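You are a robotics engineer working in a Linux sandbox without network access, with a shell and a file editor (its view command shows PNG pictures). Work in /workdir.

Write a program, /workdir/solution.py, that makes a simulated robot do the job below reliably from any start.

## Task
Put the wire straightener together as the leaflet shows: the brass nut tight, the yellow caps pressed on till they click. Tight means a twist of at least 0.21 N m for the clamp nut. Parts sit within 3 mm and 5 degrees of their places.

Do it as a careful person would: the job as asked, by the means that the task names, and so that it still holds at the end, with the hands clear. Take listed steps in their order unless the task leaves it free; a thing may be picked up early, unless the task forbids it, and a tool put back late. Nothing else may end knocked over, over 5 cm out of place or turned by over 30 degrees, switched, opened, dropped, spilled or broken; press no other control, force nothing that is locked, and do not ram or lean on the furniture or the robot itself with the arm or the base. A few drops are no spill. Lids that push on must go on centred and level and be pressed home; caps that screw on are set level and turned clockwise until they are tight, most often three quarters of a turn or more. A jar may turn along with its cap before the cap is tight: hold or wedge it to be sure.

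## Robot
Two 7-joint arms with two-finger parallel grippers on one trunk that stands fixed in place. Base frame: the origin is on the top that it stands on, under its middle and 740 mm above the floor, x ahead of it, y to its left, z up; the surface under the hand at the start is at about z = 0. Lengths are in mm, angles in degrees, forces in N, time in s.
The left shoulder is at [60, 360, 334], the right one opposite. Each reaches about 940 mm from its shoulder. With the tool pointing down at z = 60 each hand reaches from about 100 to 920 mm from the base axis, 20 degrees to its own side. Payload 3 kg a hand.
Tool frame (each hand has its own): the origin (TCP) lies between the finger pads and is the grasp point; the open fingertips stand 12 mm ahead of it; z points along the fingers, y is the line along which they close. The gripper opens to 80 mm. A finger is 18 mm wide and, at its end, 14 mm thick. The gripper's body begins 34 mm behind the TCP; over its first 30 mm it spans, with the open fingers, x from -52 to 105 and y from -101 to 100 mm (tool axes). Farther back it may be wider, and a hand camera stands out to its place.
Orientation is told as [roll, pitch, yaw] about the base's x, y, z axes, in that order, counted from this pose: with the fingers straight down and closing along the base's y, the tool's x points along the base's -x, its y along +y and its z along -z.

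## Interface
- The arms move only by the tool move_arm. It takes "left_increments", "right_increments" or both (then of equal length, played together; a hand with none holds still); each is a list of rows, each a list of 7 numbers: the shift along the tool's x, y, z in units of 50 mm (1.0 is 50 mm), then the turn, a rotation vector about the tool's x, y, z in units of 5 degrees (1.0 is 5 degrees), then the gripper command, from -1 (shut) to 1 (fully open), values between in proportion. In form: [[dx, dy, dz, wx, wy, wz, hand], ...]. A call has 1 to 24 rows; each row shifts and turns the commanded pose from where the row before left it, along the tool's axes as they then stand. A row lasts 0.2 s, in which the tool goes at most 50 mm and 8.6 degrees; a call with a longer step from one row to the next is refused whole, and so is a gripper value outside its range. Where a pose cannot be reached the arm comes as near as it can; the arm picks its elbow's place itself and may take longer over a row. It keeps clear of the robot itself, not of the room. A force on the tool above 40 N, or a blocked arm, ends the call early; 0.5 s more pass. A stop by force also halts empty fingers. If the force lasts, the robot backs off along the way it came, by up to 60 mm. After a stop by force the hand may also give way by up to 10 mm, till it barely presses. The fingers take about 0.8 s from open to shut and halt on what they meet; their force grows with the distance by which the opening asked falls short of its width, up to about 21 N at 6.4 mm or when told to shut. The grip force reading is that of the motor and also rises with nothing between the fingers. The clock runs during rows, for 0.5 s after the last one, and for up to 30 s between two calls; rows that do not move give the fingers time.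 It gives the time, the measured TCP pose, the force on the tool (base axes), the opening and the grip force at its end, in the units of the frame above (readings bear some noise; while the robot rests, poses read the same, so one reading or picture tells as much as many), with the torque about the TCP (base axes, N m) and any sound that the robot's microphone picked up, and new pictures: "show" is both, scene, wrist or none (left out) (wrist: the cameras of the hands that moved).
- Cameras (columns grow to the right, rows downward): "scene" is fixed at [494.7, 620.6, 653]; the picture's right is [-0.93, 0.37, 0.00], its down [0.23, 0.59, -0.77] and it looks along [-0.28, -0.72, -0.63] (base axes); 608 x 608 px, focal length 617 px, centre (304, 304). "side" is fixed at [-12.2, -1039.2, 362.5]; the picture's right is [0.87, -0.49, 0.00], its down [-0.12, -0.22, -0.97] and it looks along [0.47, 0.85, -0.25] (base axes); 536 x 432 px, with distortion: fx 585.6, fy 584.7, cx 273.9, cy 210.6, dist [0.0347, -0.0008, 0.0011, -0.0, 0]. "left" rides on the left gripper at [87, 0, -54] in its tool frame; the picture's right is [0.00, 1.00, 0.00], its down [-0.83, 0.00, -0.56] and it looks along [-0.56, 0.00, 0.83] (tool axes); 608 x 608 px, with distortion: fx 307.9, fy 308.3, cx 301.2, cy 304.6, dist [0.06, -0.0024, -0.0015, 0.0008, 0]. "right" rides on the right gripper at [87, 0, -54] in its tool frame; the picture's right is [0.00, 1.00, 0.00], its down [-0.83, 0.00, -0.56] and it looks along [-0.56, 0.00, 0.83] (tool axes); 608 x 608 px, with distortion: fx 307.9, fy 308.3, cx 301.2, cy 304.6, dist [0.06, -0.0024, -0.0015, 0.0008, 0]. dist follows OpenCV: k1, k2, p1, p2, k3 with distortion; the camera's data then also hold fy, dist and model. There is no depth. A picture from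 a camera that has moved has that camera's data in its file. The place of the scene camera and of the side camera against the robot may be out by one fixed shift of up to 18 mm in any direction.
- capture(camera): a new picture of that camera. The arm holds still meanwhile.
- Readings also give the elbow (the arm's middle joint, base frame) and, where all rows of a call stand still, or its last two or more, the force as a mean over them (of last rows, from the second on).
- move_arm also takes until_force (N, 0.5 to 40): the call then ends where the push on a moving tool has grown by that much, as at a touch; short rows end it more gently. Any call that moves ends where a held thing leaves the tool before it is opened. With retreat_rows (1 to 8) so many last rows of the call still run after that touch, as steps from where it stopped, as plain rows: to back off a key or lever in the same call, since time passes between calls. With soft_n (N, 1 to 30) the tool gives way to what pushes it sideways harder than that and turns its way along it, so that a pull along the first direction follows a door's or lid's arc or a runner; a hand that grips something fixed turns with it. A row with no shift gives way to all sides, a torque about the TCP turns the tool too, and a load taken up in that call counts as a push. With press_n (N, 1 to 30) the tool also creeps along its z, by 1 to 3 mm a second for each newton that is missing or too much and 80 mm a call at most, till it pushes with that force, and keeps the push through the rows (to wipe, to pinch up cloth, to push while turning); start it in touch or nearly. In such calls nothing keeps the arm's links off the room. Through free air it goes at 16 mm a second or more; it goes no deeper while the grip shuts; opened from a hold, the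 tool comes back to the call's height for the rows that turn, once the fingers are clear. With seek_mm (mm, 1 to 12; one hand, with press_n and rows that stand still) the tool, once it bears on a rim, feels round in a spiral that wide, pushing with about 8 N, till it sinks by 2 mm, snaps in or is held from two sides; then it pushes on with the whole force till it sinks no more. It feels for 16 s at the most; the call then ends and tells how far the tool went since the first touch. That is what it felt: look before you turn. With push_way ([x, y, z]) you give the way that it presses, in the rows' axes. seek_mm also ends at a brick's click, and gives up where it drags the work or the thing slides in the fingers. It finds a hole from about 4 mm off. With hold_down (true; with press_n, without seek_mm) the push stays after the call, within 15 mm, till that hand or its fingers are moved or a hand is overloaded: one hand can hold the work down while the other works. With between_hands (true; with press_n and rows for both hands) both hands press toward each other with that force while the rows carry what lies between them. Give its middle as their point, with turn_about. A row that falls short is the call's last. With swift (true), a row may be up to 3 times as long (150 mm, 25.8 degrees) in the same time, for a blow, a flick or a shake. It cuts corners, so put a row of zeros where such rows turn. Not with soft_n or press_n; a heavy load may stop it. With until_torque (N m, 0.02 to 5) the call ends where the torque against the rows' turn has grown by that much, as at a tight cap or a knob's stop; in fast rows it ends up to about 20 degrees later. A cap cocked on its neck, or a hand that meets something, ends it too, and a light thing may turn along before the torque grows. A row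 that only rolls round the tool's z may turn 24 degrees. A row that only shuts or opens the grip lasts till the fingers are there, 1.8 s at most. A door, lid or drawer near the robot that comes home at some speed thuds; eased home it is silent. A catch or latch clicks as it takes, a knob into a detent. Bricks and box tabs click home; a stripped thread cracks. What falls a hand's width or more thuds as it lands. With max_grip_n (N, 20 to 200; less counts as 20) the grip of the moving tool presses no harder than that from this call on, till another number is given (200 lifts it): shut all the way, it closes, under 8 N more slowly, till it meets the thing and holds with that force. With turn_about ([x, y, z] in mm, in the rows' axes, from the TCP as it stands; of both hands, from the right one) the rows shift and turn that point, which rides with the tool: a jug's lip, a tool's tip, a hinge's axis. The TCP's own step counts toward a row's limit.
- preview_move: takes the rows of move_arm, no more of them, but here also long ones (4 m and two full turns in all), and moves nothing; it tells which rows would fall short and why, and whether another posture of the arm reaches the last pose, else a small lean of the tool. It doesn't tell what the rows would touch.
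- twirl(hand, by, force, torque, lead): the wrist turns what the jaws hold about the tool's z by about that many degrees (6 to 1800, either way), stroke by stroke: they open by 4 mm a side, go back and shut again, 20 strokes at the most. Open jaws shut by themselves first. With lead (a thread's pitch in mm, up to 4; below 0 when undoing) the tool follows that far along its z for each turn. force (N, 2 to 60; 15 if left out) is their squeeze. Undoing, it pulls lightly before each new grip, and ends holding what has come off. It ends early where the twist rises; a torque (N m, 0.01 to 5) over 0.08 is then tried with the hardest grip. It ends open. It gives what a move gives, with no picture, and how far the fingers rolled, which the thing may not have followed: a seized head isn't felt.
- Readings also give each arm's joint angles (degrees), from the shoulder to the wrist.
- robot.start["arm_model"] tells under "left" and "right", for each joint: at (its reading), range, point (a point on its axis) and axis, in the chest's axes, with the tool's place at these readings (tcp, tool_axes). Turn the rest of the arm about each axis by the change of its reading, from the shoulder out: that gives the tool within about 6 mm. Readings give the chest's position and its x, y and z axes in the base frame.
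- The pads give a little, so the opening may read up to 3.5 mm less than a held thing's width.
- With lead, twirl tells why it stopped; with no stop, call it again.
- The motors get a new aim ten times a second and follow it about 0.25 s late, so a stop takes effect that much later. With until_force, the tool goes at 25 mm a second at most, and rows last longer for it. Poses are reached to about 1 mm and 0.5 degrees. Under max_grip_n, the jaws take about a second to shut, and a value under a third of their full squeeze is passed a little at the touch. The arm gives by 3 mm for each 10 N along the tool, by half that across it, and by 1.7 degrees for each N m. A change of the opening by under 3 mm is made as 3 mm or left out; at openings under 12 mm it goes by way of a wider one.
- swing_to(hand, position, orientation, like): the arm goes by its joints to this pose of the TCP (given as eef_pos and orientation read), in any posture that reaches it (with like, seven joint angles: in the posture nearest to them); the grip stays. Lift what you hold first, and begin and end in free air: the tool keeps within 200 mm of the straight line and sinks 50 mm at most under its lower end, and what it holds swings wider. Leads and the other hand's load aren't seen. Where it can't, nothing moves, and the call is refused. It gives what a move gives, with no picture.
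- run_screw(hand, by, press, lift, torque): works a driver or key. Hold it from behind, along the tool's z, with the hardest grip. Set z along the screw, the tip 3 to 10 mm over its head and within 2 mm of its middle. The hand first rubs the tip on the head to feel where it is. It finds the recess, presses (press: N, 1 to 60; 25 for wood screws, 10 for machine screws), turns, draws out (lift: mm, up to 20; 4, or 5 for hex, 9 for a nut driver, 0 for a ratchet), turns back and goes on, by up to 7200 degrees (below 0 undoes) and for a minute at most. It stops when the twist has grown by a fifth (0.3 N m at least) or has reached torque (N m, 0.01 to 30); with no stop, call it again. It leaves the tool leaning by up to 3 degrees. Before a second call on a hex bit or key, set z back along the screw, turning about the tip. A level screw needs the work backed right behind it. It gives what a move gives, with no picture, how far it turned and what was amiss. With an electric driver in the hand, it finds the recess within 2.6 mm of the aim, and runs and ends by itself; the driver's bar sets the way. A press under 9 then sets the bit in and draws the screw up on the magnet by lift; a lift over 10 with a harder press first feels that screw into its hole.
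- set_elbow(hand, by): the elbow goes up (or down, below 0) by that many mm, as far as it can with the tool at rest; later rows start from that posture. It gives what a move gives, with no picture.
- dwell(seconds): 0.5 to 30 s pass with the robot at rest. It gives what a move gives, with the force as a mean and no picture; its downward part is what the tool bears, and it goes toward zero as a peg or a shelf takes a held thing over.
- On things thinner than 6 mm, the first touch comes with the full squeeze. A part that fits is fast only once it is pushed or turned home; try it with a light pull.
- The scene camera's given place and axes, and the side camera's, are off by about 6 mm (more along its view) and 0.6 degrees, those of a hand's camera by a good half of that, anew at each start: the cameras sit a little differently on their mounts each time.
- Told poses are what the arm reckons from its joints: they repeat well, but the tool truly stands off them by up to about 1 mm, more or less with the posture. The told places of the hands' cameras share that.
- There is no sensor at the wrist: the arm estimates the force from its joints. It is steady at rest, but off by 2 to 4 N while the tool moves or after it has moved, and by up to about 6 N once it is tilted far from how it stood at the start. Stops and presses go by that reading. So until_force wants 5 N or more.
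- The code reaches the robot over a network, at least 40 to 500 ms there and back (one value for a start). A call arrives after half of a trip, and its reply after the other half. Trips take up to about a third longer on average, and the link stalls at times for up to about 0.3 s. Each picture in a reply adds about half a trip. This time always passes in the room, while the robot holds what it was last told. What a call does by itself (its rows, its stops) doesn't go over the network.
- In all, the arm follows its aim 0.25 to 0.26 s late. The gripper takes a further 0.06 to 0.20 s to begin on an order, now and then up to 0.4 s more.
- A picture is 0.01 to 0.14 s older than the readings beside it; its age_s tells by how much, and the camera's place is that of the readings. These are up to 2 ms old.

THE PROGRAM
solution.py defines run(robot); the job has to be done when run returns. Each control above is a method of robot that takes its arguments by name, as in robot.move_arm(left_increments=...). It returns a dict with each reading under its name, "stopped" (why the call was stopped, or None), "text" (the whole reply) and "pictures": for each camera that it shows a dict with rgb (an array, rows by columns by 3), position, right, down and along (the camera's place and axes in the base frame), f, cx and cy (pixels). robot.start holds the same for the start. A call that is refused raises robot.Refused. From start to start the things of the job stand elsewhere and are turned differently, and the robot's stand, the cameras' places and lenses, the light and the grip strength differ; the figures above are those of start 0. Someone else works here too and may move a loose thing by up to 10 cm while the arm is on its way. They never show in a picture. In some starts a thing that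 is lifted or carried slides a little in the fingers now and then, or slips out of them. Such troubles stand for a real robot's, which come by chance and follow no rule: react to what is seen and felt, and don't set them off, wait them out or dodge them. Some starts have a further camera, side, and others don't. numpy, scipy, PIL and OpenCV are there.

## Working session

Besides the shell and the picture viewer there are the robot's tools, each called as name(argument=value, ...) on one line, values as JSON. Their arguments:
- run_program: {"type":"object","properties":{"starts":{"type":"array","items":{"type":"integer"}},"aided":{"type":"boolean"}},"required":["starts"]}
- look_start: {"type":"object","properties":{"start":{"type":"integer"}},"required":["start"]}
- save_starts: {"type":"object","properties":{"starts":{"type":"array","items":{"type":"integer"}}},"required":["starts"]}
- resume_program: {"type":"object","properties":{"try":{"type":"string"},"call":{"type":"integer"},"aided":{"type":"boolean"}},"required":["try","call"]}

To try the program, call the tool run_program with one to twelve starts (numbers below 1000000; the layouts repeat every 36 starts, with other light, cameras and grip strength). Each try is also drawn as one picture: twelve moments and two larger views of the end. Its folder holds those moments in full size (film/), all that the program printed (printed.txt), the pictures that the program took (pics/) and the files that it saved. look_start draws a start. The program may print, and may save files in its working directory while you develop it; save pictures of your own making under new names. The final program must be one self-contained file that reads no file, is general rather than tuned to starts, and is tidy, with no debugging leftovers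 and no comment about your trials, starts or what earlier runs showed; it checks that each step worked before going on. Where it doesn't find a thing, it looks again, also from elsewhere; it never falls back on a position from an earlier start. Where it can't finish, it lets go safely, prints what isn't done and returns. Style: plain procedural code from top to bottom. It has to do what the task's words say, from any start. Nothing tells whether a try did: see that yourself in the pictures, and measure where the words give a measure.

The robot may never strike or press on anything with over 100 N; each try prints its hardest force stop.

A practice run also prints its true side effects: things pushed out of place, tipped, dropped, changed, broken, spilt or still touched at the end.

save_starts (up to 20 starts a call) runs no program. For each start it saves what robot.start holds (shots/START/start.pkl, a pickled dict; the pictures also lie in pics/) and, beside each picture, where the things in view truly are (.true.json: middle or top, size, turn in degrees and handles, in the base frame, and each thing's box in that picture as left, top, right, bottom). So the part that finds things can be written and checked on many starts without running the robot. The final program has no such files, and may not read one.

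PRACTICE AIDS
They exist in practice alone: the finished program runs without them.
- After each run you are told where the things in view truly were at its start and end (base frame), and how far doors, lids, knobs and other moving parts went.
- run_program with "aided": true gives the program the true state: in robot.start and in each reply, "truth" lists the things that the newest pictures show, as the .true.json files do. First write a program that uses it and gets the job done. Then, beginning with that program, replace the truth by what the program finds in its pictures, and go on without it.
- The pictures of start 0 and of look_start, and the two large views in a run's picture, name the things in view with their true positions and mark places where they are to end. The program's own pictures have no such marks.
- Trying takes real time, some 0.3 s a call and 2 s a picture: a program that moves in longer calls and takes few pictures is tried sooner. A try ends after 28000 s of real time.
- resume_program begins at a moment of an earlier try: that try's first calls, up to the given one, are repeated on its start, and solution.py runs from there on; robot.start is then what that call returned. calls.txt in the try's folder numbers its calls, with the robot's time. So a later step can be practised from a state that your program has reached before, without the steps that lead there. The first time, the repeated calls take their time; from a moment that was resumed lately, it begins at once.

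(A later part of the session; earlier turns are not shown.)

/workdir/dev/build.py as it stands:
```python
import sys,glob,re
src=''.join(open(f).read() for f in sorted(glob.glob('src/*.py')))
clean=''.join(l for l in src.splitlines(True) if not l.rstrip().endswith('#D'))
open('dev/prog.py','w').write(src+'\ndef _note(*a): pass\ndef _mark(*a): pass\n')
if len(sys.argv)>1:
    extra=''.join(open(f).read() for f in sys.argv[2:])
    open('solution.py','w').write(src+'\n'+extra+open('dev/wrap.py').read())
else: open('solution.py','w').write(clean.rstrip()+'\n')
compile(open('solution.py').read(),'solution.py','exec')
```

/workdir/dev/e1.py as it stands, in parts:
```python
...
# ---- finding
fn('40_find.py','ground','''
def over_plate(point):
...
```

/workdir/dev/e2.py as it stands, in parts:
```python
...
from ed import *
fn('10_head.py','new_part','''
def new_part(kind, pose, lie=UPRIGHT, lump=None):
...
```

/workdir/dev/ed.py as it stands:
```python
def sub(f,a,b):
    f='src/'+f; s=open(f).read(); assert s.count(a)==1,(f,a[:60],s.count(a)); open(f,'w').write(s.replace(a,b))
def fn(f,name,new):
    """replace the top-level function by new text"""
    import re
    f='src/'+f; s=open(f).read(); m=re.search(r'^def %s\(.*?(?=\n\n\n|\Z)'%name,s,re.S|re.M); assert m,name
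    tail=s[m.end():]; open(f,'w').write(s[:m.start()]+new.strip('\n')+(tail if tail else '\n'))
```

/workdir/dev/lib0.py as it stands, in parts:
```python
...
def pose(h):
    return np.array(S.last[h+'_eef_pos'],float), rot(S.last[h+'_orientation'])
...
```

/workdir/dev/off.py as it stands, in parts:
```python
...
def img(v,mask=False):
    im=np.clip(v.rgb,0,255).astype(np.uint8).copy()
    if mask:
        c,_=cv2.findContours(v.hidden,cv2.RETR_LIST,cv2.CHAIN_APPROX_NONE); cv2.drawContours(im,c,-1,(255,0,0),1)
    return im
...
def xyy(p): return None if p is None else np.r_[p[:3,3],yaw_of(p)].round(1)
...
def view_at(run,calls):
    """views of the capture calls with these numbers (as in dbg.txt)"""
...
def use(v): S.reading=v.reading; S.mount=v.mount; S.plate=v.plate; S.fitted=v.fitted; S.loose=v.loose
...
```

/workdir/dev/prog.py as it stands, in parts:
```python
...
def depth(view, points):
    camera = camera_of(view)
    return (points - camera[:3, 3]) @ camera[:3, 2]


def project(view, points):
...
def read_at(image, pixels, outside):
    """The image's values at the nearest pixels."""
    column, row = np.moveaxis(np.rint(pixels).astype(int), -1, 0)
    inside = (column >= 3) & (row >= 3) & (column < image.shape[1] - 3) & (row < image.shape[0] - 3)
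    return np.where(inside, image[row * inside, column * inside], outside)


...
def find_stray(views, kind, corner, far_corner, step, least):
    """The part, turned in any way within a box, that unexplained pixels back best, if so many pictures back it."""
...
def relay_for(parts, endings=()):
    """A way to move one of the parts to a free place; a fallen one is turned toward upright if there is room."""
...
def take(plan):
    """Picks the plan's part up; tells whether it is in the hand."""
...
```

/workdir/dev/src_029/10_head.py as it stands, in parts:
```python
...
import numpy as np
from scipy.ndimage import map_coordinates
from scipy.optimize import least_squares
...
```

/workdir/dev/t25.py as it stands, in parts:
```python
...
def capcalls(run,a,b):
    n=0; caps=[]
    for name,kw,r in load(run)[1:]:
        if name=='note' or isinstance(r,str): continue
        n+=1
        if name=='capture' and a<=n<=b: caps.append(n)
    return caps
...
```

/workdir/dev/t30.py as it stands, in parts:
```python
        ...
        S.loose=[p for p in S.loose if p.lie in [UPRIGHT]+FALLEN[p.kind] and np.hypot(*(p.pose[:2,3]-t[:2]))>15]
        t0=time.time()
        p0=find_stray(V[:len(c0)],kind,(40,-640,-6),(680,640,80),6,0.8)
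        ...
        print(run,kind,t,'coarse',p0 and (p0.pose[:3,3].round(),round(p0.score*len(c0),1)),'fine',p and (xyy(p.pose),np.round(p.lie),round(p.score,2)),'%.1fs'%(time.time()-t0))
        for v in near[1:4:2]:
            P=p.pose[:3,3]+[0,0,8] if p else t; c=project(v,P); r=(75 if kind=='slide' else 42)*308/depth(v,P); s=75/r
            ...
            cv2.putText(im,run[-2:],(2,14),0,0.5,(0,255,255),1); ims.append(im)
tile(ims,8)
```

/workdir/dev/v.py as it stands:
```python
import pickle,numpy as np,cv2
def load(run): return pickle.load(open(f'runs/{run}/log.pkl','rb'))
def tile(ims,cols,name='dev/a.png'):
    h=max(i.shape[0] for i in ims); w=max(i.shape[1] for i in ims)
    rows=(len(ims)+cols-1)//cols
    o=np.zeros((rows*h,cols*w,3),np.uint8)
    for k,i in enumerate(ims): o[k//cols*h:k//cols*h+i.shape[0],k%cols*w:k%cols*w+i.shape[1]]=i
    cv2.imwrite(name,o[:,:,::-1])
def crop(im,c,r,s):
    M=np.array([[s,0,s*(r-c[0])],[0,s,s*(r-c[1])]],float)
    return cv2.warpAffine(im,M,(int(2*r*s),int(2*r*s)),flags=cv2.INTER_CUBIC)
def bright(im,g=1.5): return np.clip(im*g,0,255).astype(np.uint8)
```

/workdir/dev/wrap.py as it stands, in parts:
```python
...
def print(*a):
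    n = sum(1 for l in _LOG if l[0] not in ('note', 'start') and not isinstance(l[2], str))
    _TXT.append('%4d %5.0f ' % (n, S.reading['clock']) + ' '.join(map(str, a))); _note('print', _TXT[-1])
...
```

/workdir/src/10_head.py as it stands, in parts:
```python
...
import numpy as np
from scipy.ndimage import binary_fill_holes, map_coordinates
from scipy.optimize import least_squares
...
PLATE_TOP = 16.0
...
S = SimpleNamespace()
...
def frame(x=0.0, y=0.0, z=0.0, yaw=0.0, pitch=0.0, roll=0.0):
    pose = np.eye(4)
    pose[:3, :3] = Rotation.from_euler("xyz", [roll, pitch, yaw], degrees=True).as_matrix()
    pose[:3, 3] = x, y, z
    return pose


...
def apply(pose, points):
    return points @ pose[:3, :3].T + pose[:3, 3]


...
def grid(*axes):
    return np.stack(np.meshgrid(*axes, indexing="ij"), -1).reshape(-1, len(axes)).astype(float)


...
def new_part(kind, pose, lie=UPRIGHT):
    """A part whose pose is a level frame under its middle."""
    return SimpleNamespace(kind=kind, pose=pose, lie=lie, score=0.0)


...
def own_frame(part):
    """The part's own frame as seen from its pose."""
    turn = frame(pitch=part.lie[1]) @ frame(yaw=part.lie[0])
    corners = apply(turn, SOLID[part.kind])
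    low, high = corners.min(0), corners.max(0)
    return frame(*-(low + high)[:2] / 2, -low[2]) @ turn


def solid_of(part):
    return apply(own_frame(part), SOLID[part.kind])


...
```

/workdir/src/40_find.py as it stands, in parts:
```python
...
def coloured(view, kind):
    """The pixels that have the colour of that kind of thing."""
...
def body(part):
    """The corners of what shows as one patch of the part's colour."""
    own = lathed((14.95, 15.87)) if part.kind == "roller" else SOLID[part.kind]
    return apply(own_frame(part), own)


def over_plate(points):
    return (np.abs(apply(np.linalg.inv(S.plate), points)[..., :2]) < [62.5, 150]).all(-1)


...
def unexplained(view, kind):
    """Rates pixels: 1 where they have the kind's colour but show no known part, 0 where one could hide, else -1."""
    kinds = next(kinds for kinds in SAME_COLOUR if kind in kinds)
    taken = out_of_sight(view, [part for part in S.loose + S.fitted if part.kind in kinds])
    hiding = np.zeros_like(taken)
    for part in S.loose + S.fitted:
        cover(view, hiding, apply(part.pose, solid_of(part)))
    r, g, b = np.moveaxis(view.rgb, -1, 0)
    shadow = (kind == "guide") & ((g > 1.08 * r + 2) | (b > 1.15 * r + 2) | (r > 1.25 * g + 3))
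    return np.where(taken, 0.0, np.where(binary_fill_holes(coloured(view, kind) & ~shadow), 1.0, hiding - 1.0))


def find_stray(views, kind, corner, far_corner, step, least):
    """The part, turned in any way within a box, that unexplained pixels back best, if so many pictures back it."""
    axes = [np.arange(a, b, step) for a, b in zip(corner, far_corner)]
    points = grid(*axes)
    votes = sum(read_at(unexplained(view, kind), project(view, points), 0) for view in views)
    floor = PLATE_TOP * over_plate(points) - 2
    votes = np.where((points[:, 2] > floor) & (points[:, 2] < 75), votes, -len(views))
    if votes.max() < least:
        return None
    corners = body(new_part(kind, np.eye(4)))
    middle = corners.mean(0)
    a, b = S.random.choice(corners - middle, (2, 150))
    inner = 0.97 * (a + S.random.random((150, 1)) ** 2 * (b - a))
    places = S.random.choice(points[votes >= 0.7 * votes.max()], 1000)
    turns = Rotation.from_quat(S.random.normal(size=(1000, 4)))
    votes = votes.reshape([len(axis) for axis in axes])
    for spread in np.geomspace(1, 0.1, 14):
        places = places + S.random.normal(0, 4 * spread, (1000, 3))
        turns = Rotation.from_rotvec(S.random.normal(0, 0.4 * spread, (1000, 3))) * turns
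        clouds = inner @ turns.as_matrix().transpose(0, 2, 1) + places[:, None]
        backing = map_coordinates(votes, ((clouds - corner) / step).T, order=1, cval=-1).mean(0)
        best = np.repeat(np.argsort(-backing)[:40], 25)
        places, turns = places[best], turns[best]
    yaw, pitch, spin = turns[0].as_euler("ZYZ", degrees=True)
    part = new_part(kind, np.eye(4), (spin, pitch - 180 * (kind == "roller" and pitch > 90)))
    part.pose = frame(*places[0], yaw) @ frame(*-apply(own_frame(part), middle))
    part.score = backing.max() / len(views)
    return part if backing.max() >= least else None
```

View /workdir/dev/a.png

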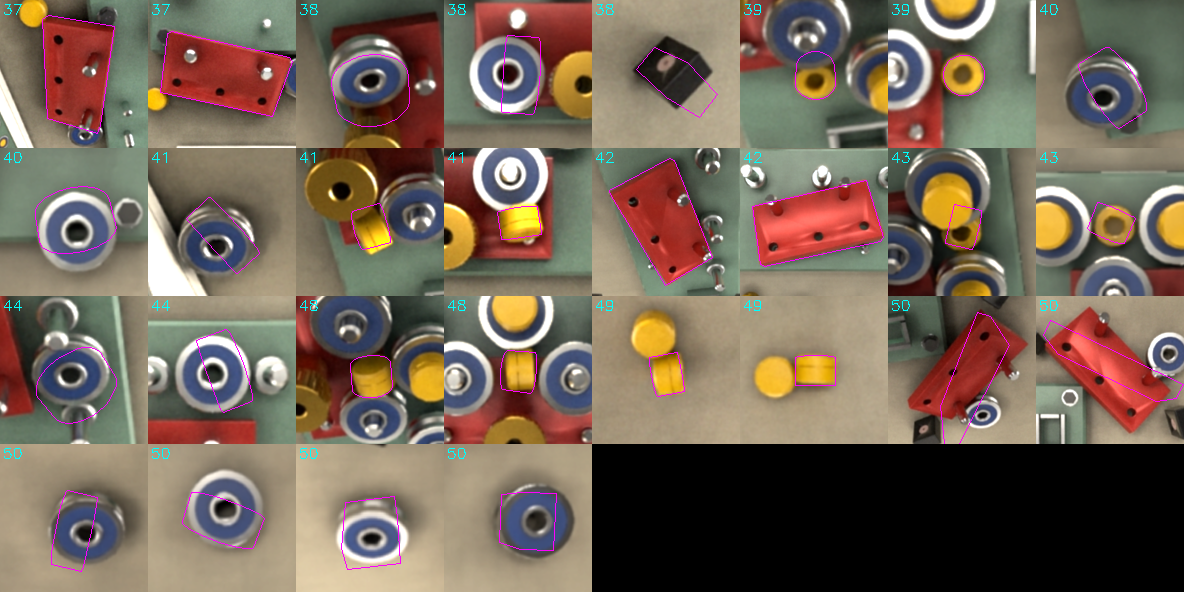

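```bash
cd /workdir && cat > /tmp/e4.py <<'E'
import sys; sys.path.insert(0,'dev')
from ed import *
sub('40_find.py','''        best = np.repeat(np.argsort(-backing)[:40], 25)
''','''        flat = (clouds - places[:, None])[..., :2]
        best = np.repeat(np.argsort(-backing * np.linalg.det(flat.transpose(0, 2, 1) @ flat) ** 0.25)[:40], 25)
''')
sub('40_find.py','''    part.score = backing.max() / len(views)
    return part if backing.max() >= least else None''','''    part.score = backing[best[0]] / len(views)
    return part if backing[best[0]] >= least else None''')
E
python3 /tmp/e4.py && python3 dev/build.py dbg && OMP_NUM_THREADS=1 python3 dev/t30.py 033_start{37,38,39,40,41,42,43,44,48,49,50} | sed 's/array//g;s/np.float64//g'; cat > dev/t31.py <<'E'
from off import *
from t25 import capcalls
ims=[]
for run,a,b,kind,P in (('033_start38',669,683,'guide',[265,386,17.]),('033_start38',769,791,'guide',[345,122,33.]),('033_start49',469,497,'cap',[307,-236,10.])):
    V=view_at(run,capcalls(run,a,b)); use(V[-1]); P=np.array(P)
    S.loose=[p for p in S.loose if np.hypot(*(p.pose[:2,3]-P[:2]))>15]
    for v in V:
        c=project(v,P); r=45*308/depth(v,P); u=unexplained(v,kind); im=bright(img(v),1.3)
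        im[u>0]=im[u>0]//2+[0,0,120]; im[u==0]=im[u==0]//2+[120,0,0]
        ims.append(crop(im,c,r,75/r)[:148,:148])
a=cv2.imread('dev/a.png')[:,:,::-1]; tile(ims,8,'dev/b.png'); b=cv2.imread('dev/b.png')[:,:,::-1]; cv2.imwrite('dev/a.png',np.vstack([a,b])[:,:,::-1])
E
OMP_NUM_THREADS=1 python3 dev/t31.py
```

```text
033_start37 slide [402. -30.  27.] coarse (([408., -29.,  -1.]), (3.8)) fine (([406.1, -29.5,  -0.3, 169.9]), ([-178.,  160.]), (0.92)) 1.2s
033_start38 roller [353.  15.  40.] coarse (([355.,  13.,  19.]), (5.6)) fine (([354. ,  12.9,  23.3,  54.7]), ([-10.,  17.]), (0.85)) 1.8s
033_start38 guide [264. 386.  22.] coarse (([268., 387.,  -2.]), (1.5)) fine (([266.7, 378.4,  -1.3,  13.3]), ([179.,  18.]), (0.33)) 1.4s
033_start39 cap [279. 168.  26.] coarse (([279., 166.,  17.]), (5.1)) fine (([ 279. ,  167.6,   15.9, -176. ]), ([39.,  2.]), (0.76)) 1.3s
033_start40 roller [381. -42.  28.] coarse (([378., -40.,   2.]), (3.6)) fine (([ 379.3,  -43.1,    7.3, -175.3]), ([108., -22.]), (0.81)) 1.2s
033_start41 roller [488.  74.  17.] coarse (([488.,  75., -14.]), (4.0)) fine (([487.5,  74.8, -10.9,  14.2]), ([115.,  29.]), (0.84)) 1.1s
033_start41 cap [354.  88.  39.] coarse (([352.,  88.,  26.]), (5.4)) fine (([ 353.1,   87.2,   28.5, -170.2]), ([-124.,   94.]), (0.85)) 1.3s
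033_start42 slide [283.  94.  31.] coarse (([301., 106.,  19.]), (3.1)) fine (([ 283.3,   94.8,   15.3, -169. ]), ([-178.,   18.]), (0.69)) 1.3s
033_start43 cap [291.  18.  26.] coarse (([293.,  21.,  16.]), (3.7)) fine (([290.5,  15.7,  15.6,  67.2]), ([-49., 154.]), (0.53)) 1.3s
033_start44 roller [289. -18.  28.] coarse (([295., -15.,   4.]), (5.1)) fine (([287.8, -17.4,   7.9, 172.7]), ([  3., -24.]), (0.82)) 1.4s
033_start48 cap [272. 102.  39.] coarse (([271., 105.,  30.]), (5.2)) fine (([272.2, 104.4,  26.5, -92. ]), ([-176.,  121.]), (0.7)) 1.4s
033_start49 cap [ 306. -228.   18.] coarse None fine (([ 307.6, -237.4,   -0.5,   -1.6]), ([97., 87.]), (0.29)) 1.3s
033_start50 slide [280. 216.  40.] coarse (([265., 198.,  10.]), (2.1)) fine (([222.2, 231.7,  -9.1, -37.4]), ([-143.,  169.]), (0.44)) 1.3s
033_start50 roller [439. 208.  19.] coarse (([437., 207.,  -9.]), (5.4)) fine (([437.2, 209. ,  -7.7, -12.9]), ([-15.,  22.]), (0.52)) 1.6s
033_start50 guide [438. -19.  20.] coarse (([438., 210., -19.]), (1.9)) fine (([450.5,  60.6,   0.3,  98.2]), ([-172.,  180.]), (0.29)) 2.5s
```

View /workdir/dev/a.png

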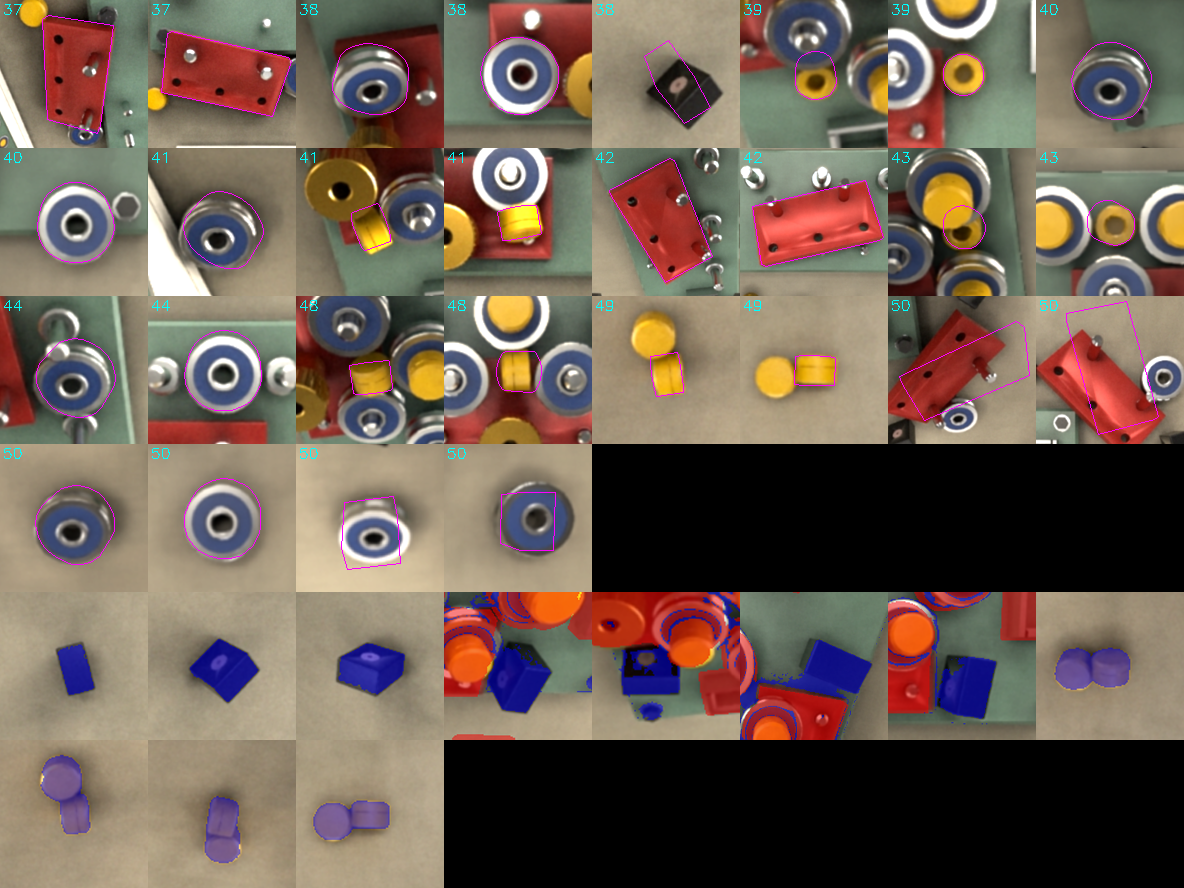

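```bash
cd /workdir && cat > /tmp/e5.py <<'E'
import sys; sys.path.insert(0,'dev')
from ed import *
sub('10_head.py','from scipy.ndimage import binary_fill_holes, map_coordinates','from scipy.ndimage import map_coordinates')
sub('40_find.py','np.where(binary_fill_holes(coloured(view, kind) & ~shadow), 1.0','np.where(coloured(view, kind) & ~shadow, 1.0')
sub('40_find.py','''    inner = 0.97 * (a + S.random.random((150, 1)) ** 2 * (b - a))
''','''    inner = 0.8 * a if kind == "roller" else 0.95 * (a + S.random.random((150, 1)) ** 2 * (b - a))
''')
E
python3 /tmp/e5.py && python3 dev/build.py dbg && sed -i 's/        t0=time.time()/        t0=time.time(); print("    known",[(p.kind,p.pose[:2,3].round()) for p in S.loose if np.hypot(*(p.pose[:2,3]-t[:2]))<60])/' dev/t30.py && OMP_NUM_THREADS=1 python3 dev/t30.py 033_start{37,38,39,40,41,42,43,44,48,49,50} | sed 's/array//g;s/np.float64//g' | grep -v "known \[\]"; grep -n "" runs/033_start50/dbg.txt | sed -n 3,22p | cut -c 1-170
```

```text
033_start37 slide [402. -30.  27.] coarse (([407., -29.,  -3.]), (3.9)) fine (([405.9, -29.6,   0.2, 174.5]), ([-173.,  164.]), (0.9)) 1.2s
033_start38 roller [353.  15.  40.] coarse (([354.,  13.,  25.]), (5.3)) fine (([354.4,  13.4,  28.6, -43.8]), ([-60.,  -8.]), (0.97)) 1.3s
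033_start38 guide [264. 386.  22.] coarse (([268., 386.,  -2.]), (1.3)) fine (([269.4, 385.2,  -0.2, 115.3]), ([ 91., 151.]), (0.28)) 1.1s
033_start39 cap [279. 168.  26.] coarse (([278., 167.,  18.]), (5.2)) fine (([278.7, 168.3,  16.1,  76.1]), ([-88.,   1.]), (0.73)) 1.4s
033_start40 roller [381. -42.  28.] coarse (([382., -41.,  15.]), (3.1)) fine (([380.2, -42.6,  15.4, -46.5]), ([-137.,    1.]), (0.98)) 1.2s
033_start41 roller [488.  74.  17.] coarse (([489.,  74.,  -3.]), (2.8)) fine (([489. ,  73.8,  -2. ,  14.5]), ([-131.,    8.]), (0.92)) 1.0s
033_start41 cap [354.  88.  39.] coarse (([353.,  88.,  27.]), (5.5)) fine (([353.1,  87. ,  28.6,   8.8]), ([148.,  85.]), (0.86)) 1.2s
033_start42 slide [283.  94.  31.] coarse (([304., 101.,  16.]), (3.0)) fine (([283.7,  93.8,  15.5,  16.2]), ([  3., 160.]), (0.83)) 1.1s
033_start43 cap [291.  18.  26.] coarse (([292.,  21.,  16.]), (3.7)) fine (([289.7,  16.1,  15. , -23.7]), ([176.,  91.]), (0.46)) 1.2s
033_start44 roller [289. -18.  28.] coarse (([291., -17.,  15.]), (4.4)) fine (([290.3, -17.7,  14.9, -68.4]), ([-180.,    2.]), (0.99)) 1.3s
033_start48 cap [272. 102.  39.] coarse (([272., 105.,  29.]), (5.2)) fine (([272.2, 104.2,  26.1, -91.5]), ([-179.,  109.]), (0.73)) 1.3s
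    known [('cap', ([ 310., -251.]))]
033_start49 cap [ 306. -228.   18.] coarse None fine (([ 307.7, -236.9,   -0.6,    0.6]), ([98., 87.]), (0.32)) 1.4s
033_start50 slide [280. 216.  40.] coarse (([263., 198.,   9.]), (2.1)) fine (([231.3, 205.5,  -0.7, 135.2]), ([ 2., 17.]), (0.55)) 1.8s
033_start50 roller [439. 208.  19.] coarse (([437., 207.,   3.]), (3.0)) fine (([438.5, 208.8,  -4.5, 145.5]), ([139., -11.]), (0.76)) 1.5s
033_start50 guide [438. -19.  20.] coarse (([438., 209., -19.]), (1.0)) fine None 2.1s
3:  88   148   plan slide (0, 0) left 16 [ 401. -256.    0.] lean 0 w 74 80 z 28 
4:  92   156     relocate slide (0, 0) 0.86 [-2.9  1.   0.5  0. ]
5:  94   160     relocate slide (0, 0) 0.85 [ 0.4 -0.3  0.2  0.1]
6:  96   166     grip 73.9 42.6
7: 101   174   DROP slide -38 91
8: 104   180   LOST slide [285. 140. 105.] 0.0
9: 114   197       ! stopped (left hand): the force on the tool passed its limit at 69 N (the readings are from after the stop); th []
10: 114   197     way barred False [-48.  14.  95. 164. -29.  69. -68.]
11: 141   244     looked round 6 {'slide': 1}
12: 141   244     suspect slide [280. 216.  40.] 150
13: 169   296     looked round 4 {'slide': 1, 'roller': 2}
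14: 169   296     stray slide [247. 224.   9.] [105.  115.  127.5] 30182
15: 169   296     suspect roller [439. 208.  19.] 44
16: 191   333     looked round 4 {'roller': 1}
17: 191   333   plan guide (0, 0) right 169 [216. 145.   0.] lean 0 w 16 40 z 30 [440. -20.]
18: 199   353     relocate guide (0, 0) 0.78 [-0.1  0.2 -0.1  1.9]
19: 201   357     relocate guide (0, 0) 0.68 [0.4 0.4 0.  0.2]
20: 203   362     grip 15.2 42.7
21: 210   372     in hand 1.0 [-0.   0.1  1.2  0.  -0.   0. ] 15.2
22: 212   379       ! stopped in row 6 (right hand): the force on the tool changed by as much as was asked; the commanded pose now l []
```

```bash
cd /workdir && cat > dev/t32.py <<'E'
from off import *
from t25 import capcalls
ims=[]
for run,a,b,kind,P,R in (('033_start38',669,683,'guide',[265,386,17.],40),('033_start50',142,169,'slide',[247,224,20.],100)):
    V=view_at(run,capcalls(run,a,b)); use(V[-1]); P=np.array(P)
    print([(p.kind,xyy(p.pose)) for p in S.loose if np.hypot(*(p.pose[:2,3]-P[:2]))<100],xyy(S.plate))
    S.loose=[p for p in S.loose if np.hypot(*(p.pose[:2,3]-P[:2]))>15]
    for k in range(3):
        p=find_stray(V,kind,P-90,P+90,2.5,0.25*len(V)); print(xyy(p.pose),np.round(p.lie),p.score)
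    for v in V:
        c=project(v,P); r=R*308/depth(v,P); u=unexplained(v,kind); im=bright(img(v),1.3)
        im[u>0]=im[u>0]//2+[0,0,120]; im[u==0]=im[u==0]//2+[120,0,0]; s=85/r
        im=np.ascontiguousarray(crop(im,c,r,s)[:168,:168])
        h=cv2.convexHull(((project(v,apply(p.pose,solid_of(p)))-c+r)*s).round().astype(np.int32)); cv2.polylines(im,[h],True,(255,255,0),1)
        ims.append(im)
tile(ims,7)
E
OMP_NUM_THREADS=1 python3 dev/t32.py
```

```text
[('guide', array([266.4, 378.3,   0. , 106.3]))] [323.2  48.2  -0.4   0.4]
[268.7 385.3  -1.2 -77.5] [-85.  34.] 0.3661207115299964
[ 268.3  390.     0.7 -127. ] [-53. 161.] 0.3169985040184949
[265.9 389.7   0.  -97.8] [147. 161.] 0.3132439388147
[('roller', array([233.9, 277.4,   0. ,  -0. ])), ('guide', array([296.6, 292.2,   0. , 111. ])), ('guide', array([218.7, 143.1,   0. , 141.8]))] [322.4  49.8   0.8   0. ]
[247.5 222.8  -0.8 136.8] [-1. 18.] 0.9151785438387755
[241.5 226.1  -0.4 -36.1] [-179.  165.] 0.5523186190588488
[247.6 223.1  -1.  -45.8] [178. 162.] 0.8982308468467577
```

View /workdir/dev/a.png

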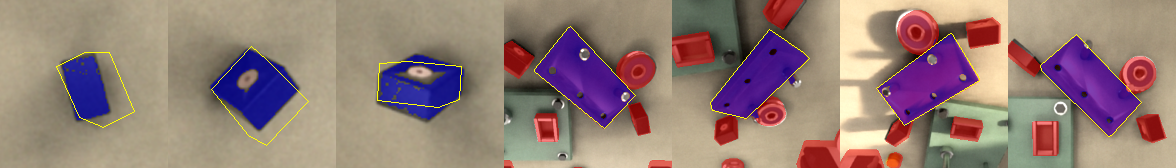

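```bash
cd /workdir && cat > /tmp/e6.py <<'E'
import sys; sys.path.insert(0,'dev')
from ed import *
fn('40_find.py','find_stray','''
def best_fit(points, votes, corner, step, places):
    """The pose, bred from these places, in which the points lie on many votes and show broadly; and their mean vote."""
    turns = Rotation.from_quat(S.random.normal(size=(len(places), 4)))
    for spread in np.geomspace(1, 0.06, 24):
        places = places + S.random.normal(0, 6 * spread, places.shape)
        turns = Rotation.from_rotvec(S.random.normal(0, 0.4 * spread, places.shape)) * turns
        clouds = points @ turns.as_matrix().transpose(0, 2, 1)
        backing = map_coordinates(votes, ((clouds + places[:, None] - corner) / step).T, order=1, cval=-1).mean(0)
        breadth = np.linalg.det(clouds.transpose(0, 2, 1)[:, :2] @ clouds[..., :2]) ** 0.15
        best = np.repeat(np.argsort(-backing * breadth)[:len(places) // 10], 10)
        places, turns = places[best], turns[best]
    return places[0], turns[0], backing[best[0]]


def find_stray(views, kind, corner, far_corner, step, least):
    """The part, turned in any way within a box, that unexplained pixels back best, if so many pictures back it."""
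    axes = [np.arange(a, b, step) for a, b in zip(corner, far_corner)]
    points = grid(*axes)
    votes = sum(read_at(unexplained(view, kind), project(view, points), 0) for view in views)
    votes = np.where((points[:, 2] > PLATE_TOP * over_plate(points) - 2) & (points[:, 2] < 75), votes, -len(views))
    if votes.max() < least:
        return None
    corners = body(new_part(kind, np.eye(4)))
    middle = corners.mean(0)
    a, b = S.random.choice(corners - middle, (2, 200))
    inner = 0.8 * a if kind == "roller" else 0.95 * (a + S.random.random((200, 1)) * (b - a))
    places = S.random.choice(points[votes >= 0.7 * votes.max()], 1500)
    place, turn, backing = best_fit(inner, votes.reshape([len(axis) for axis in axes]), corner, step, places)
    yaw, pitch, spin = turn.as_euler("ZYZ", degrees=True)
    part = new_part(kind, np.eye(4), (spin, pitch - 180 * (kind == "roller" and pitch > 90)))
    part.pose = frame(*place, yaw) @ frame(*-apply(own_frame(part), middle))
    part.score = backing / len(views)
    return part if backing >= least else None
''')
E
python3 /tmp/e6.py && python3 dev/build.py dbg && export OMP_NUM_THREADS=1; python3 dev/t32.py; python3 dev/t30.py 033_start{37,38,39,40,41,42,43,44,48,49,50} | sed 's/array//g;s/np.float64//g' | grep -v "known"
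```

```text
[('guide', array([266.4, 378.3,   0. , 106.3]))] [323.2  48.2  -0.4   0.4]
[268.5 384.1   2.6 -40.4] [147.  15.] 0.3301326715823282
[268.2 386.3  -1.6 116. ] [-96. 148.] 0.3343107029149835
[263.8 387.2   1.  115.8] [170.   9.] 0.35724501571899187
[('roller', array([233.9, 277.4,   0. ,  -0. ])), ('guide', array([296.6, 292.2,   0. , 111. ])), ('guide', array([218.7, 143.1,   0. , 141.8]))] [322.4  49.8   0.8   0. ]
[247.2 222.9  -0.4 134.5] [-179.   17.] 0.9244385735887605
[247.5 222.7  -0.8 135.7] [ 0. 20.] 0.9298993040088084
[247.6 223.   -1.1 133.6] [-178.   17.] 0.9290649492343825
033_start37 slide [402. -30.  27.] coarse (([407., -29.,  -1.]), (4.1)) fine (([406.1, -29.7,  -0.8, 178.2]), ([-170.,  164.]), (0.93)) 2.5s
033_start38 roller [353.  15.  40.] coarse (([354.,  13.,  25.]), (5.3)) fine (([354.1,  13.3,  28.7, 137.4]), ([146.,   8.]), (0.97)) 2.5s
033_start38 guide [264. 386.  22.] coarse (([268., 385.,  -0.]), (1.3)) fine (([269.2, 385.9,  -1.5, 111.3]), ([-89., 149.]), (0.33)) 2.4s
033_start39 cap [279. 168.  26.] coarse (([278., 167.,  18.]), (5.4)) fine (([ 279.3,  167.9,   16.3, -116.3]), ([-124.,    0.]), (0.77)) 2.7s
033_start40 roller [381. -42.  28.] coarse (([382., -41.,  15.]), (3.1)) fine (([380.2, -42.6,  14.8, 169.1]), ([171.,  -3.]), (0.98)) 2.5s
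033_start41 roller [488.  74.  17.] coarse (([489.,  75.,  -4.]), (2.8)) fine (([ 489.6,   73.7,   -1.3, -156.1]), ([126.,  -6.]), (0.91)) 2.7s
033_start41 cap [354.  88.  39.] coarse (([353.,  88.,  29.]), (5.8)) fine (([353. ,  87.4,  29.9,   8.9]), ([164.,  84.]), (0.86)) 2.6s
033_start42 slide [283.  94.  31.] coarse (([282.,  94.,  15.]), (4.8)) fine (([ 284.1,   94.6,   14.9, -164.5]), ([-2., 21.]), (0.86)) 2.5s
033_start43 cap [291.  18.  26.] coarse (([291.,  19.,  17.]), (4.1)) fine (([290.6,  16.6,  15.2, 179.7]), ([-54.,  90.]), (0.49)) 2.6s
033_start44 roller [289. -18.  28.] coarse (([291., -16.,  15.]), (4.3)) fine (([290.1, -17.9,  15.4, -10.7]), ([-63.,   1.]), (0.99)) 2.7s
033_start48 cap [272. 102.  39.] coarse (([272., 104.,  27.]), (5.3)) fine (([272.2, 102.3,  29.8, -89.9]), ([134.,  90.]), (0.77)) 2.6s
033_start49 cap [ 306. -228.   18.] coarse None fine (([ 307.1, -236.6,   -0.4,  178.2]), ([58., 95.]), (0.33)) 2.6s
033_start50 slide [280. 216.  40.] coarse (([266., 202.,   3.]), (2.1)) fine (([247.4, 222.9,  -0.3, -43.9]), ([-179.,  163.]), (0.92)) 2.5s
033_start50 roller [439. 208.  19.] coarse (([437., 207.,   3.]), (3.1)) fine (([438. , 208.5,  -3.9, 160.4]), ([-162.,  -10.]), (0.73)) 2.7s
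033_start50 guide [438. -19.  20.] coarse None fine None 3.4s
```

View /workdir/dev/a.png

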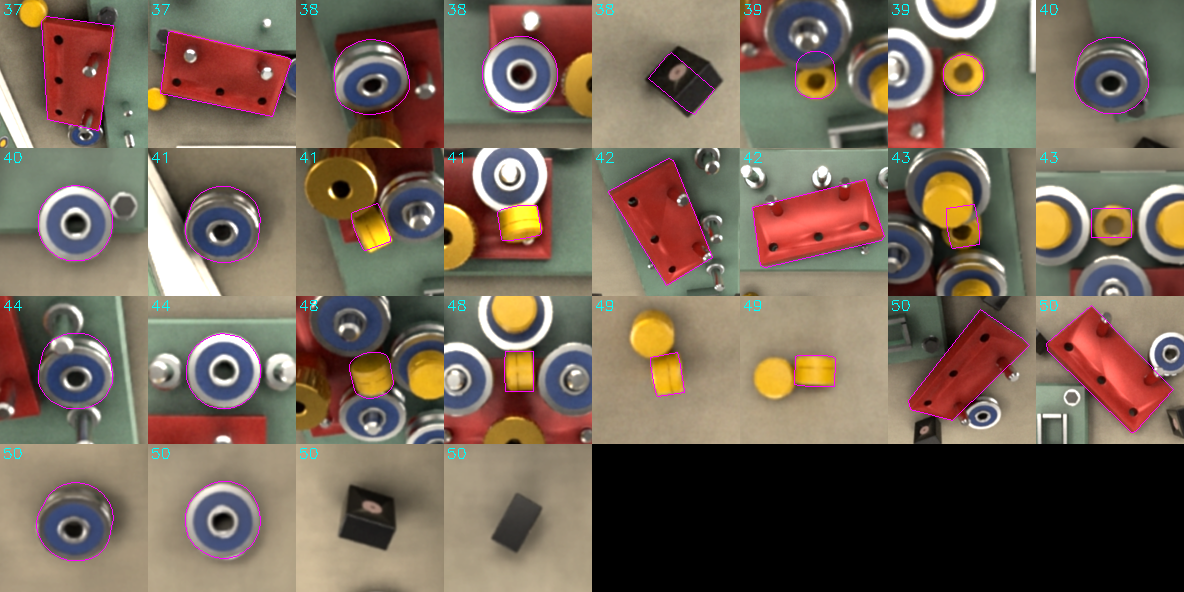

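```bash
cd /workdir && cat > dev/t33.py <<'E'
from off import *
from t25 import capcalls
run,a,b,kind,P='033_start38',669,683,'guide',np.array([265,386,17.])
V=view_at(run,capcalls(run,a,b)); use(V[-1]); print(len(V),capcalls(run,a,b))
S.loose=[p for p in S.loose if np.hypot(*(p.pose[:2,3]-P[:2]))>15]
pts=apply(frame(265,386,0,106),grid([-5,0,5],[-10,0,10],[3,17,31]))
for v in V:
    u=unexplained(v,kind); print(v.hand,project(v,P),read_at(u,project(v,pts),0).astype(int), u.dtype, np.unique(u))
E
OMP_NUM_THREADS=1 python3 dev/t33.py
```

```text
3 [673, 677, 683]
left [300.45 288.71] [1 1 1 1 1 1 1 1 1 1 1 1 1 1 1 1 1 1 1 1 1 1 1 1 1 1 1] float64 [-1.  0.  1.]
left [309.41 293.09] [ 1  1  1  1 -1  1  1  1  1  1  1  1  1  1  1  1  1  1  1  1  1 -1  1  1  1  1  1] float64 [-1.  0.  1.]
left [290.84 294.27] [ 1  1  1  1  1  1 -1  1  1  1  1  1 -1  1  1 -1  1  1  1  1  1  1 -1  1  1  1  1] float64 [-1.  0.  1.]
```

```bash
cd /workdir && cat > /tmp/e7.py <<'E'
import sys; sys.path.insert(0,'dev')
from ed import *
sub('40_find.py','''    inner = 0.8 * a if kind == "roller" else 0.95 * (a + S.random.random((200, 1)) * (b - a))
''','''    along, outward = S.random.random((2, 200, 1))
    inner = 0.8 * a if kind == "roller" else (a + along * (b - a)) * outward ** 0.25
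''')
E
python3 /tmp/e7.py && python3 dev/build.py dbg && export OMP_NUM_THREADS=1; python3 dev/t32.py | tail -8; python3 dev/t30.py 033_start{37,38,39,40,41,42,43,44,48,49,50} | sed 's/array//g;s/np.float64//g' | grep -v "known" | cut -c 10-
```

```text
[('guide', array([266.4, 378.3,   0. , 106.3]))] [323.2  48.2  -0.4   0.4]
[265.5 386.4   1.2 125.3] [-21.   4.] 0.5482940924978174
[266.  385.7   2.3  34.9] [73.  2.] 0.6796395826753056
[265.6 386.2   1.  114.8] [-9.  3.] 0.5908344730754552
[('roller', array([233.9, 277.4,   0. ,  -0. ])), ('guide', array([296.6, 292.2,   0. , 111. ])), ('guide', array([218.7, 143.1,   0. , 141.8]))] [322.4  49.8   0.8   0. ]
[247.8 222.9  -0.9 -44. ] [-180.  163.] 0.9133477615487222
[248.1 222.7  -0.5 -44.4] [ -0. 163.] 0.899976750851145
[249.1 223.8  -1.  138.9] [177.  16.] 0.8948411879027606
37 slide [402. -30.  27.] coarse (([406., -30.,   0.]), (4.3)) fine (([406.5, -28.4,  -1.6,   1. ]), ([166.,  15.]), (0.87)) 3.0s
38 roller [353.  15.  40.] coarse (([354.,  13.,  24.]), (5.3)) fine (([354.2,  13.2,  28.1, -55.1]), ([-180.,   -9.]), (0.97)) 2.6s
38 guide [264. 386.  22.] coarse (([265., 386.,  -0.]), (2.3)) fine (([266.4, 385.8,   1.5,  39.4]), ([70.,  4.]), (0.65)) 2.4s
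39 cap [279. 168.  26.] coarse (([279., 168.,  18.]), (6.0)) fine (([ 278.2,  168. ,   15.6, -142. ]), ([ 69., 172.]), (0.79)) 3.7s
40 roller [381. -42.  28.] coarse (([382., -41.,  15.]), (3.1)) fine (([380.7, -42.6,  15.2, -31.4]), ([-132.,    1.]), (0.97)) 2.9s
41 roller [488.  74.  17.] coarse (([488.,  75.,  -4.]), (2.8)) fine (([489.1,  74.1,  -3.1, 179.5]), ([-98., -10.]), (0.93)) 3.0s
41 cap [354.  88.  39.] coarse (([352.,  89.,  32.]), (6.4)) fine (([ 353.3,   88.7,   30. , -166.5]), ([129., 106.]), (0.93)) 2.4s
42 slide [283.  94.  31.] coarse (([283.,  95.,  16.]), (5.8)) fine (([284.2,  93.6,  16.2,  17.8]), ([-174.,  163.]), (0.92)) 2.6s
43 cap [291.  18.  26.] coarse (([290.,  19.,  16.]), (4.7)) fine (([288.1,  15.1,  19.1,  26.2]), ([-129.,  148.]), (0.45)) 3.4s
44 roller [289. -18.  28.] coarse (([291., -16.,  15.]), (4.2)) fine (([290.3, -17.7,  15.4, 171. ]), ([31., -1.]), (0.99)) 3.0s
48 cap [272. 102.  39.] coarse (([273., 102.,  30.]), (5.9)) fine (([272.5, 102.3,  31.8,  88.3]), ([118.,  93.]), (0.86)) 2.9s
49 cap [ 306. -228.   18.] coarse None fine (([ 306.8, -234. ,   -1. ,   -4.1]), ([-116.,   88.]), (0.49)) 2.7s
50 slide [280. 216.  40.] coarse (([250., 221.,  -1.]), (3.2)) fine (([247.3, 222.5,  -0.2, -44. ]), ([  1., 161.]), (0.9)) 2.8s
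50 roller [439. 208.  19.] coarse (([437., 207.,   3.]), (3.2)) fine (([438.7, 208.6,  -2.8, 149.5]), ([-122.,   -8.]), (0.73)) 3.2s
50 guide [438. -19.  20.] coarse (([439., 208.,  -2.]), (1.9)) fine (([440.2, -20. ,  -0.4, -73.3]), ([-133.,  175.]), (0.4)) 4.4s
```

```bash
cd /workdir && sed -i 's/^        for v in near\[1:4:2\]:/        CASES.append((run,p,{k:v for k,v in vars(S).items() if k!="robot"}))\n&/; s/^ims=\[\]/ims=[]; CASES=[]/; s/^tile(ims,8)/tile(ims,8); pickle.dump(CASES,open("dev\/strays.pkl","wb"))/' dev/t30.py && export OMP_NUM_THREADS=1 && python3 dev/t30.py 033_start{37,38,39,40,41,42,43,44,48,49,50} >/dev/null; cat > dev/t34.py <<'E'
from off import *
import prog
for run,p,st in pickle.load(open('dev/strays.pkl','rb')):
    vars(S).update(st); S.shunned=[]; S.whim=0; S.wariness=2; S.held=[]
    for q in S.loose+S.fitted: vars(q).pop('lump',None)
    S.loose=S.loose+[p]; t=time.time()
    plan=relay_for([p])
    print(run[-2:],p.kind,apply(np.linalg.inv(S.plate),p.pose[:3,3]).round(),np.round(p.lie),'fitted',len(S.fitted),plan and ('lean %.0f w %.0f/%.0f z %.0f cost %.0f'%(np.degrees(np.arccos(min(1, -plan.grip.pose[2, 2]))),plan.grip.width,plan.take.opening,plan.take.line[0][2,3],plan.cost)),'%.0fs'%(time.time()-t),flush=True)
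E
python3 dev/t34.py
```

```text
37 slide [ 84. -79.  -2.] [166.  15.] fitted 0 lean 14 w 61/75 z 31 cost 484 2s
38 roller [ 31. -35.  29.] [-180.   -9.] fitted 4 lean 0 w 42/66 z 42 cost 319 9s
38 guide [-54. 338.   1.] [70.  4.] fitted 13 lean 0 w 19/43 z 22 cost 376 9s
39 cap [ 6. 68. 16.] [ 69. 172.] fitted 11 None 16s
40 roller [ 59. 107.  14.] [-132.    1.] fitted 6 lean 0 w 40/64 z 32 cost 335 7s
41 roller [166.  25.  -3.] [-98. -10.] fitted 3 lean 14 w 41/65 z 24 cost 393 6s
41 cap [30. 39. 30.] [129. 106.] fitted 9 lean 0 w 26/50 z 59 cost 349 4s
42 slide [12. -6. 16.] [-174.  163.] fitted 0 lean 0 w 69/77 z 44 cost 499 2s
43 cap [-35. -35.  19.] [-129.  148.] fitted 10 None 16s
44 roller [-32.  32.  15.] [31. -1.] fitted 2 lean 22 w 40/64 z 39 cost 416 10s
48 cap [ 0.  2. 31.] [118.  93.] fitted 9 lean 0 w 26/40 z 59 cost 393 5s
49 cap [  34. -334.   -1.] [-116.   88.] fitted 8 lean 0 w 16/40 z 14 cost 253 8s
50 slide [-75. 173.  -1.] [  1. 161.] fitted 0 None 1s
50 roller [116. 159.  -4.] [-122.   -8.] fitted 0 lean 0 w 40/64 z 14 cost 296 8s
50 guide [118. -70.  -1.] [-133.  175.] fitted 0 lean 0 w 19/43 z 21 cost 284 9s
```

```bash
cd /workdir && python3 dev/build.py dbg && grep -c DROP solution.py
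```

```text
0
```

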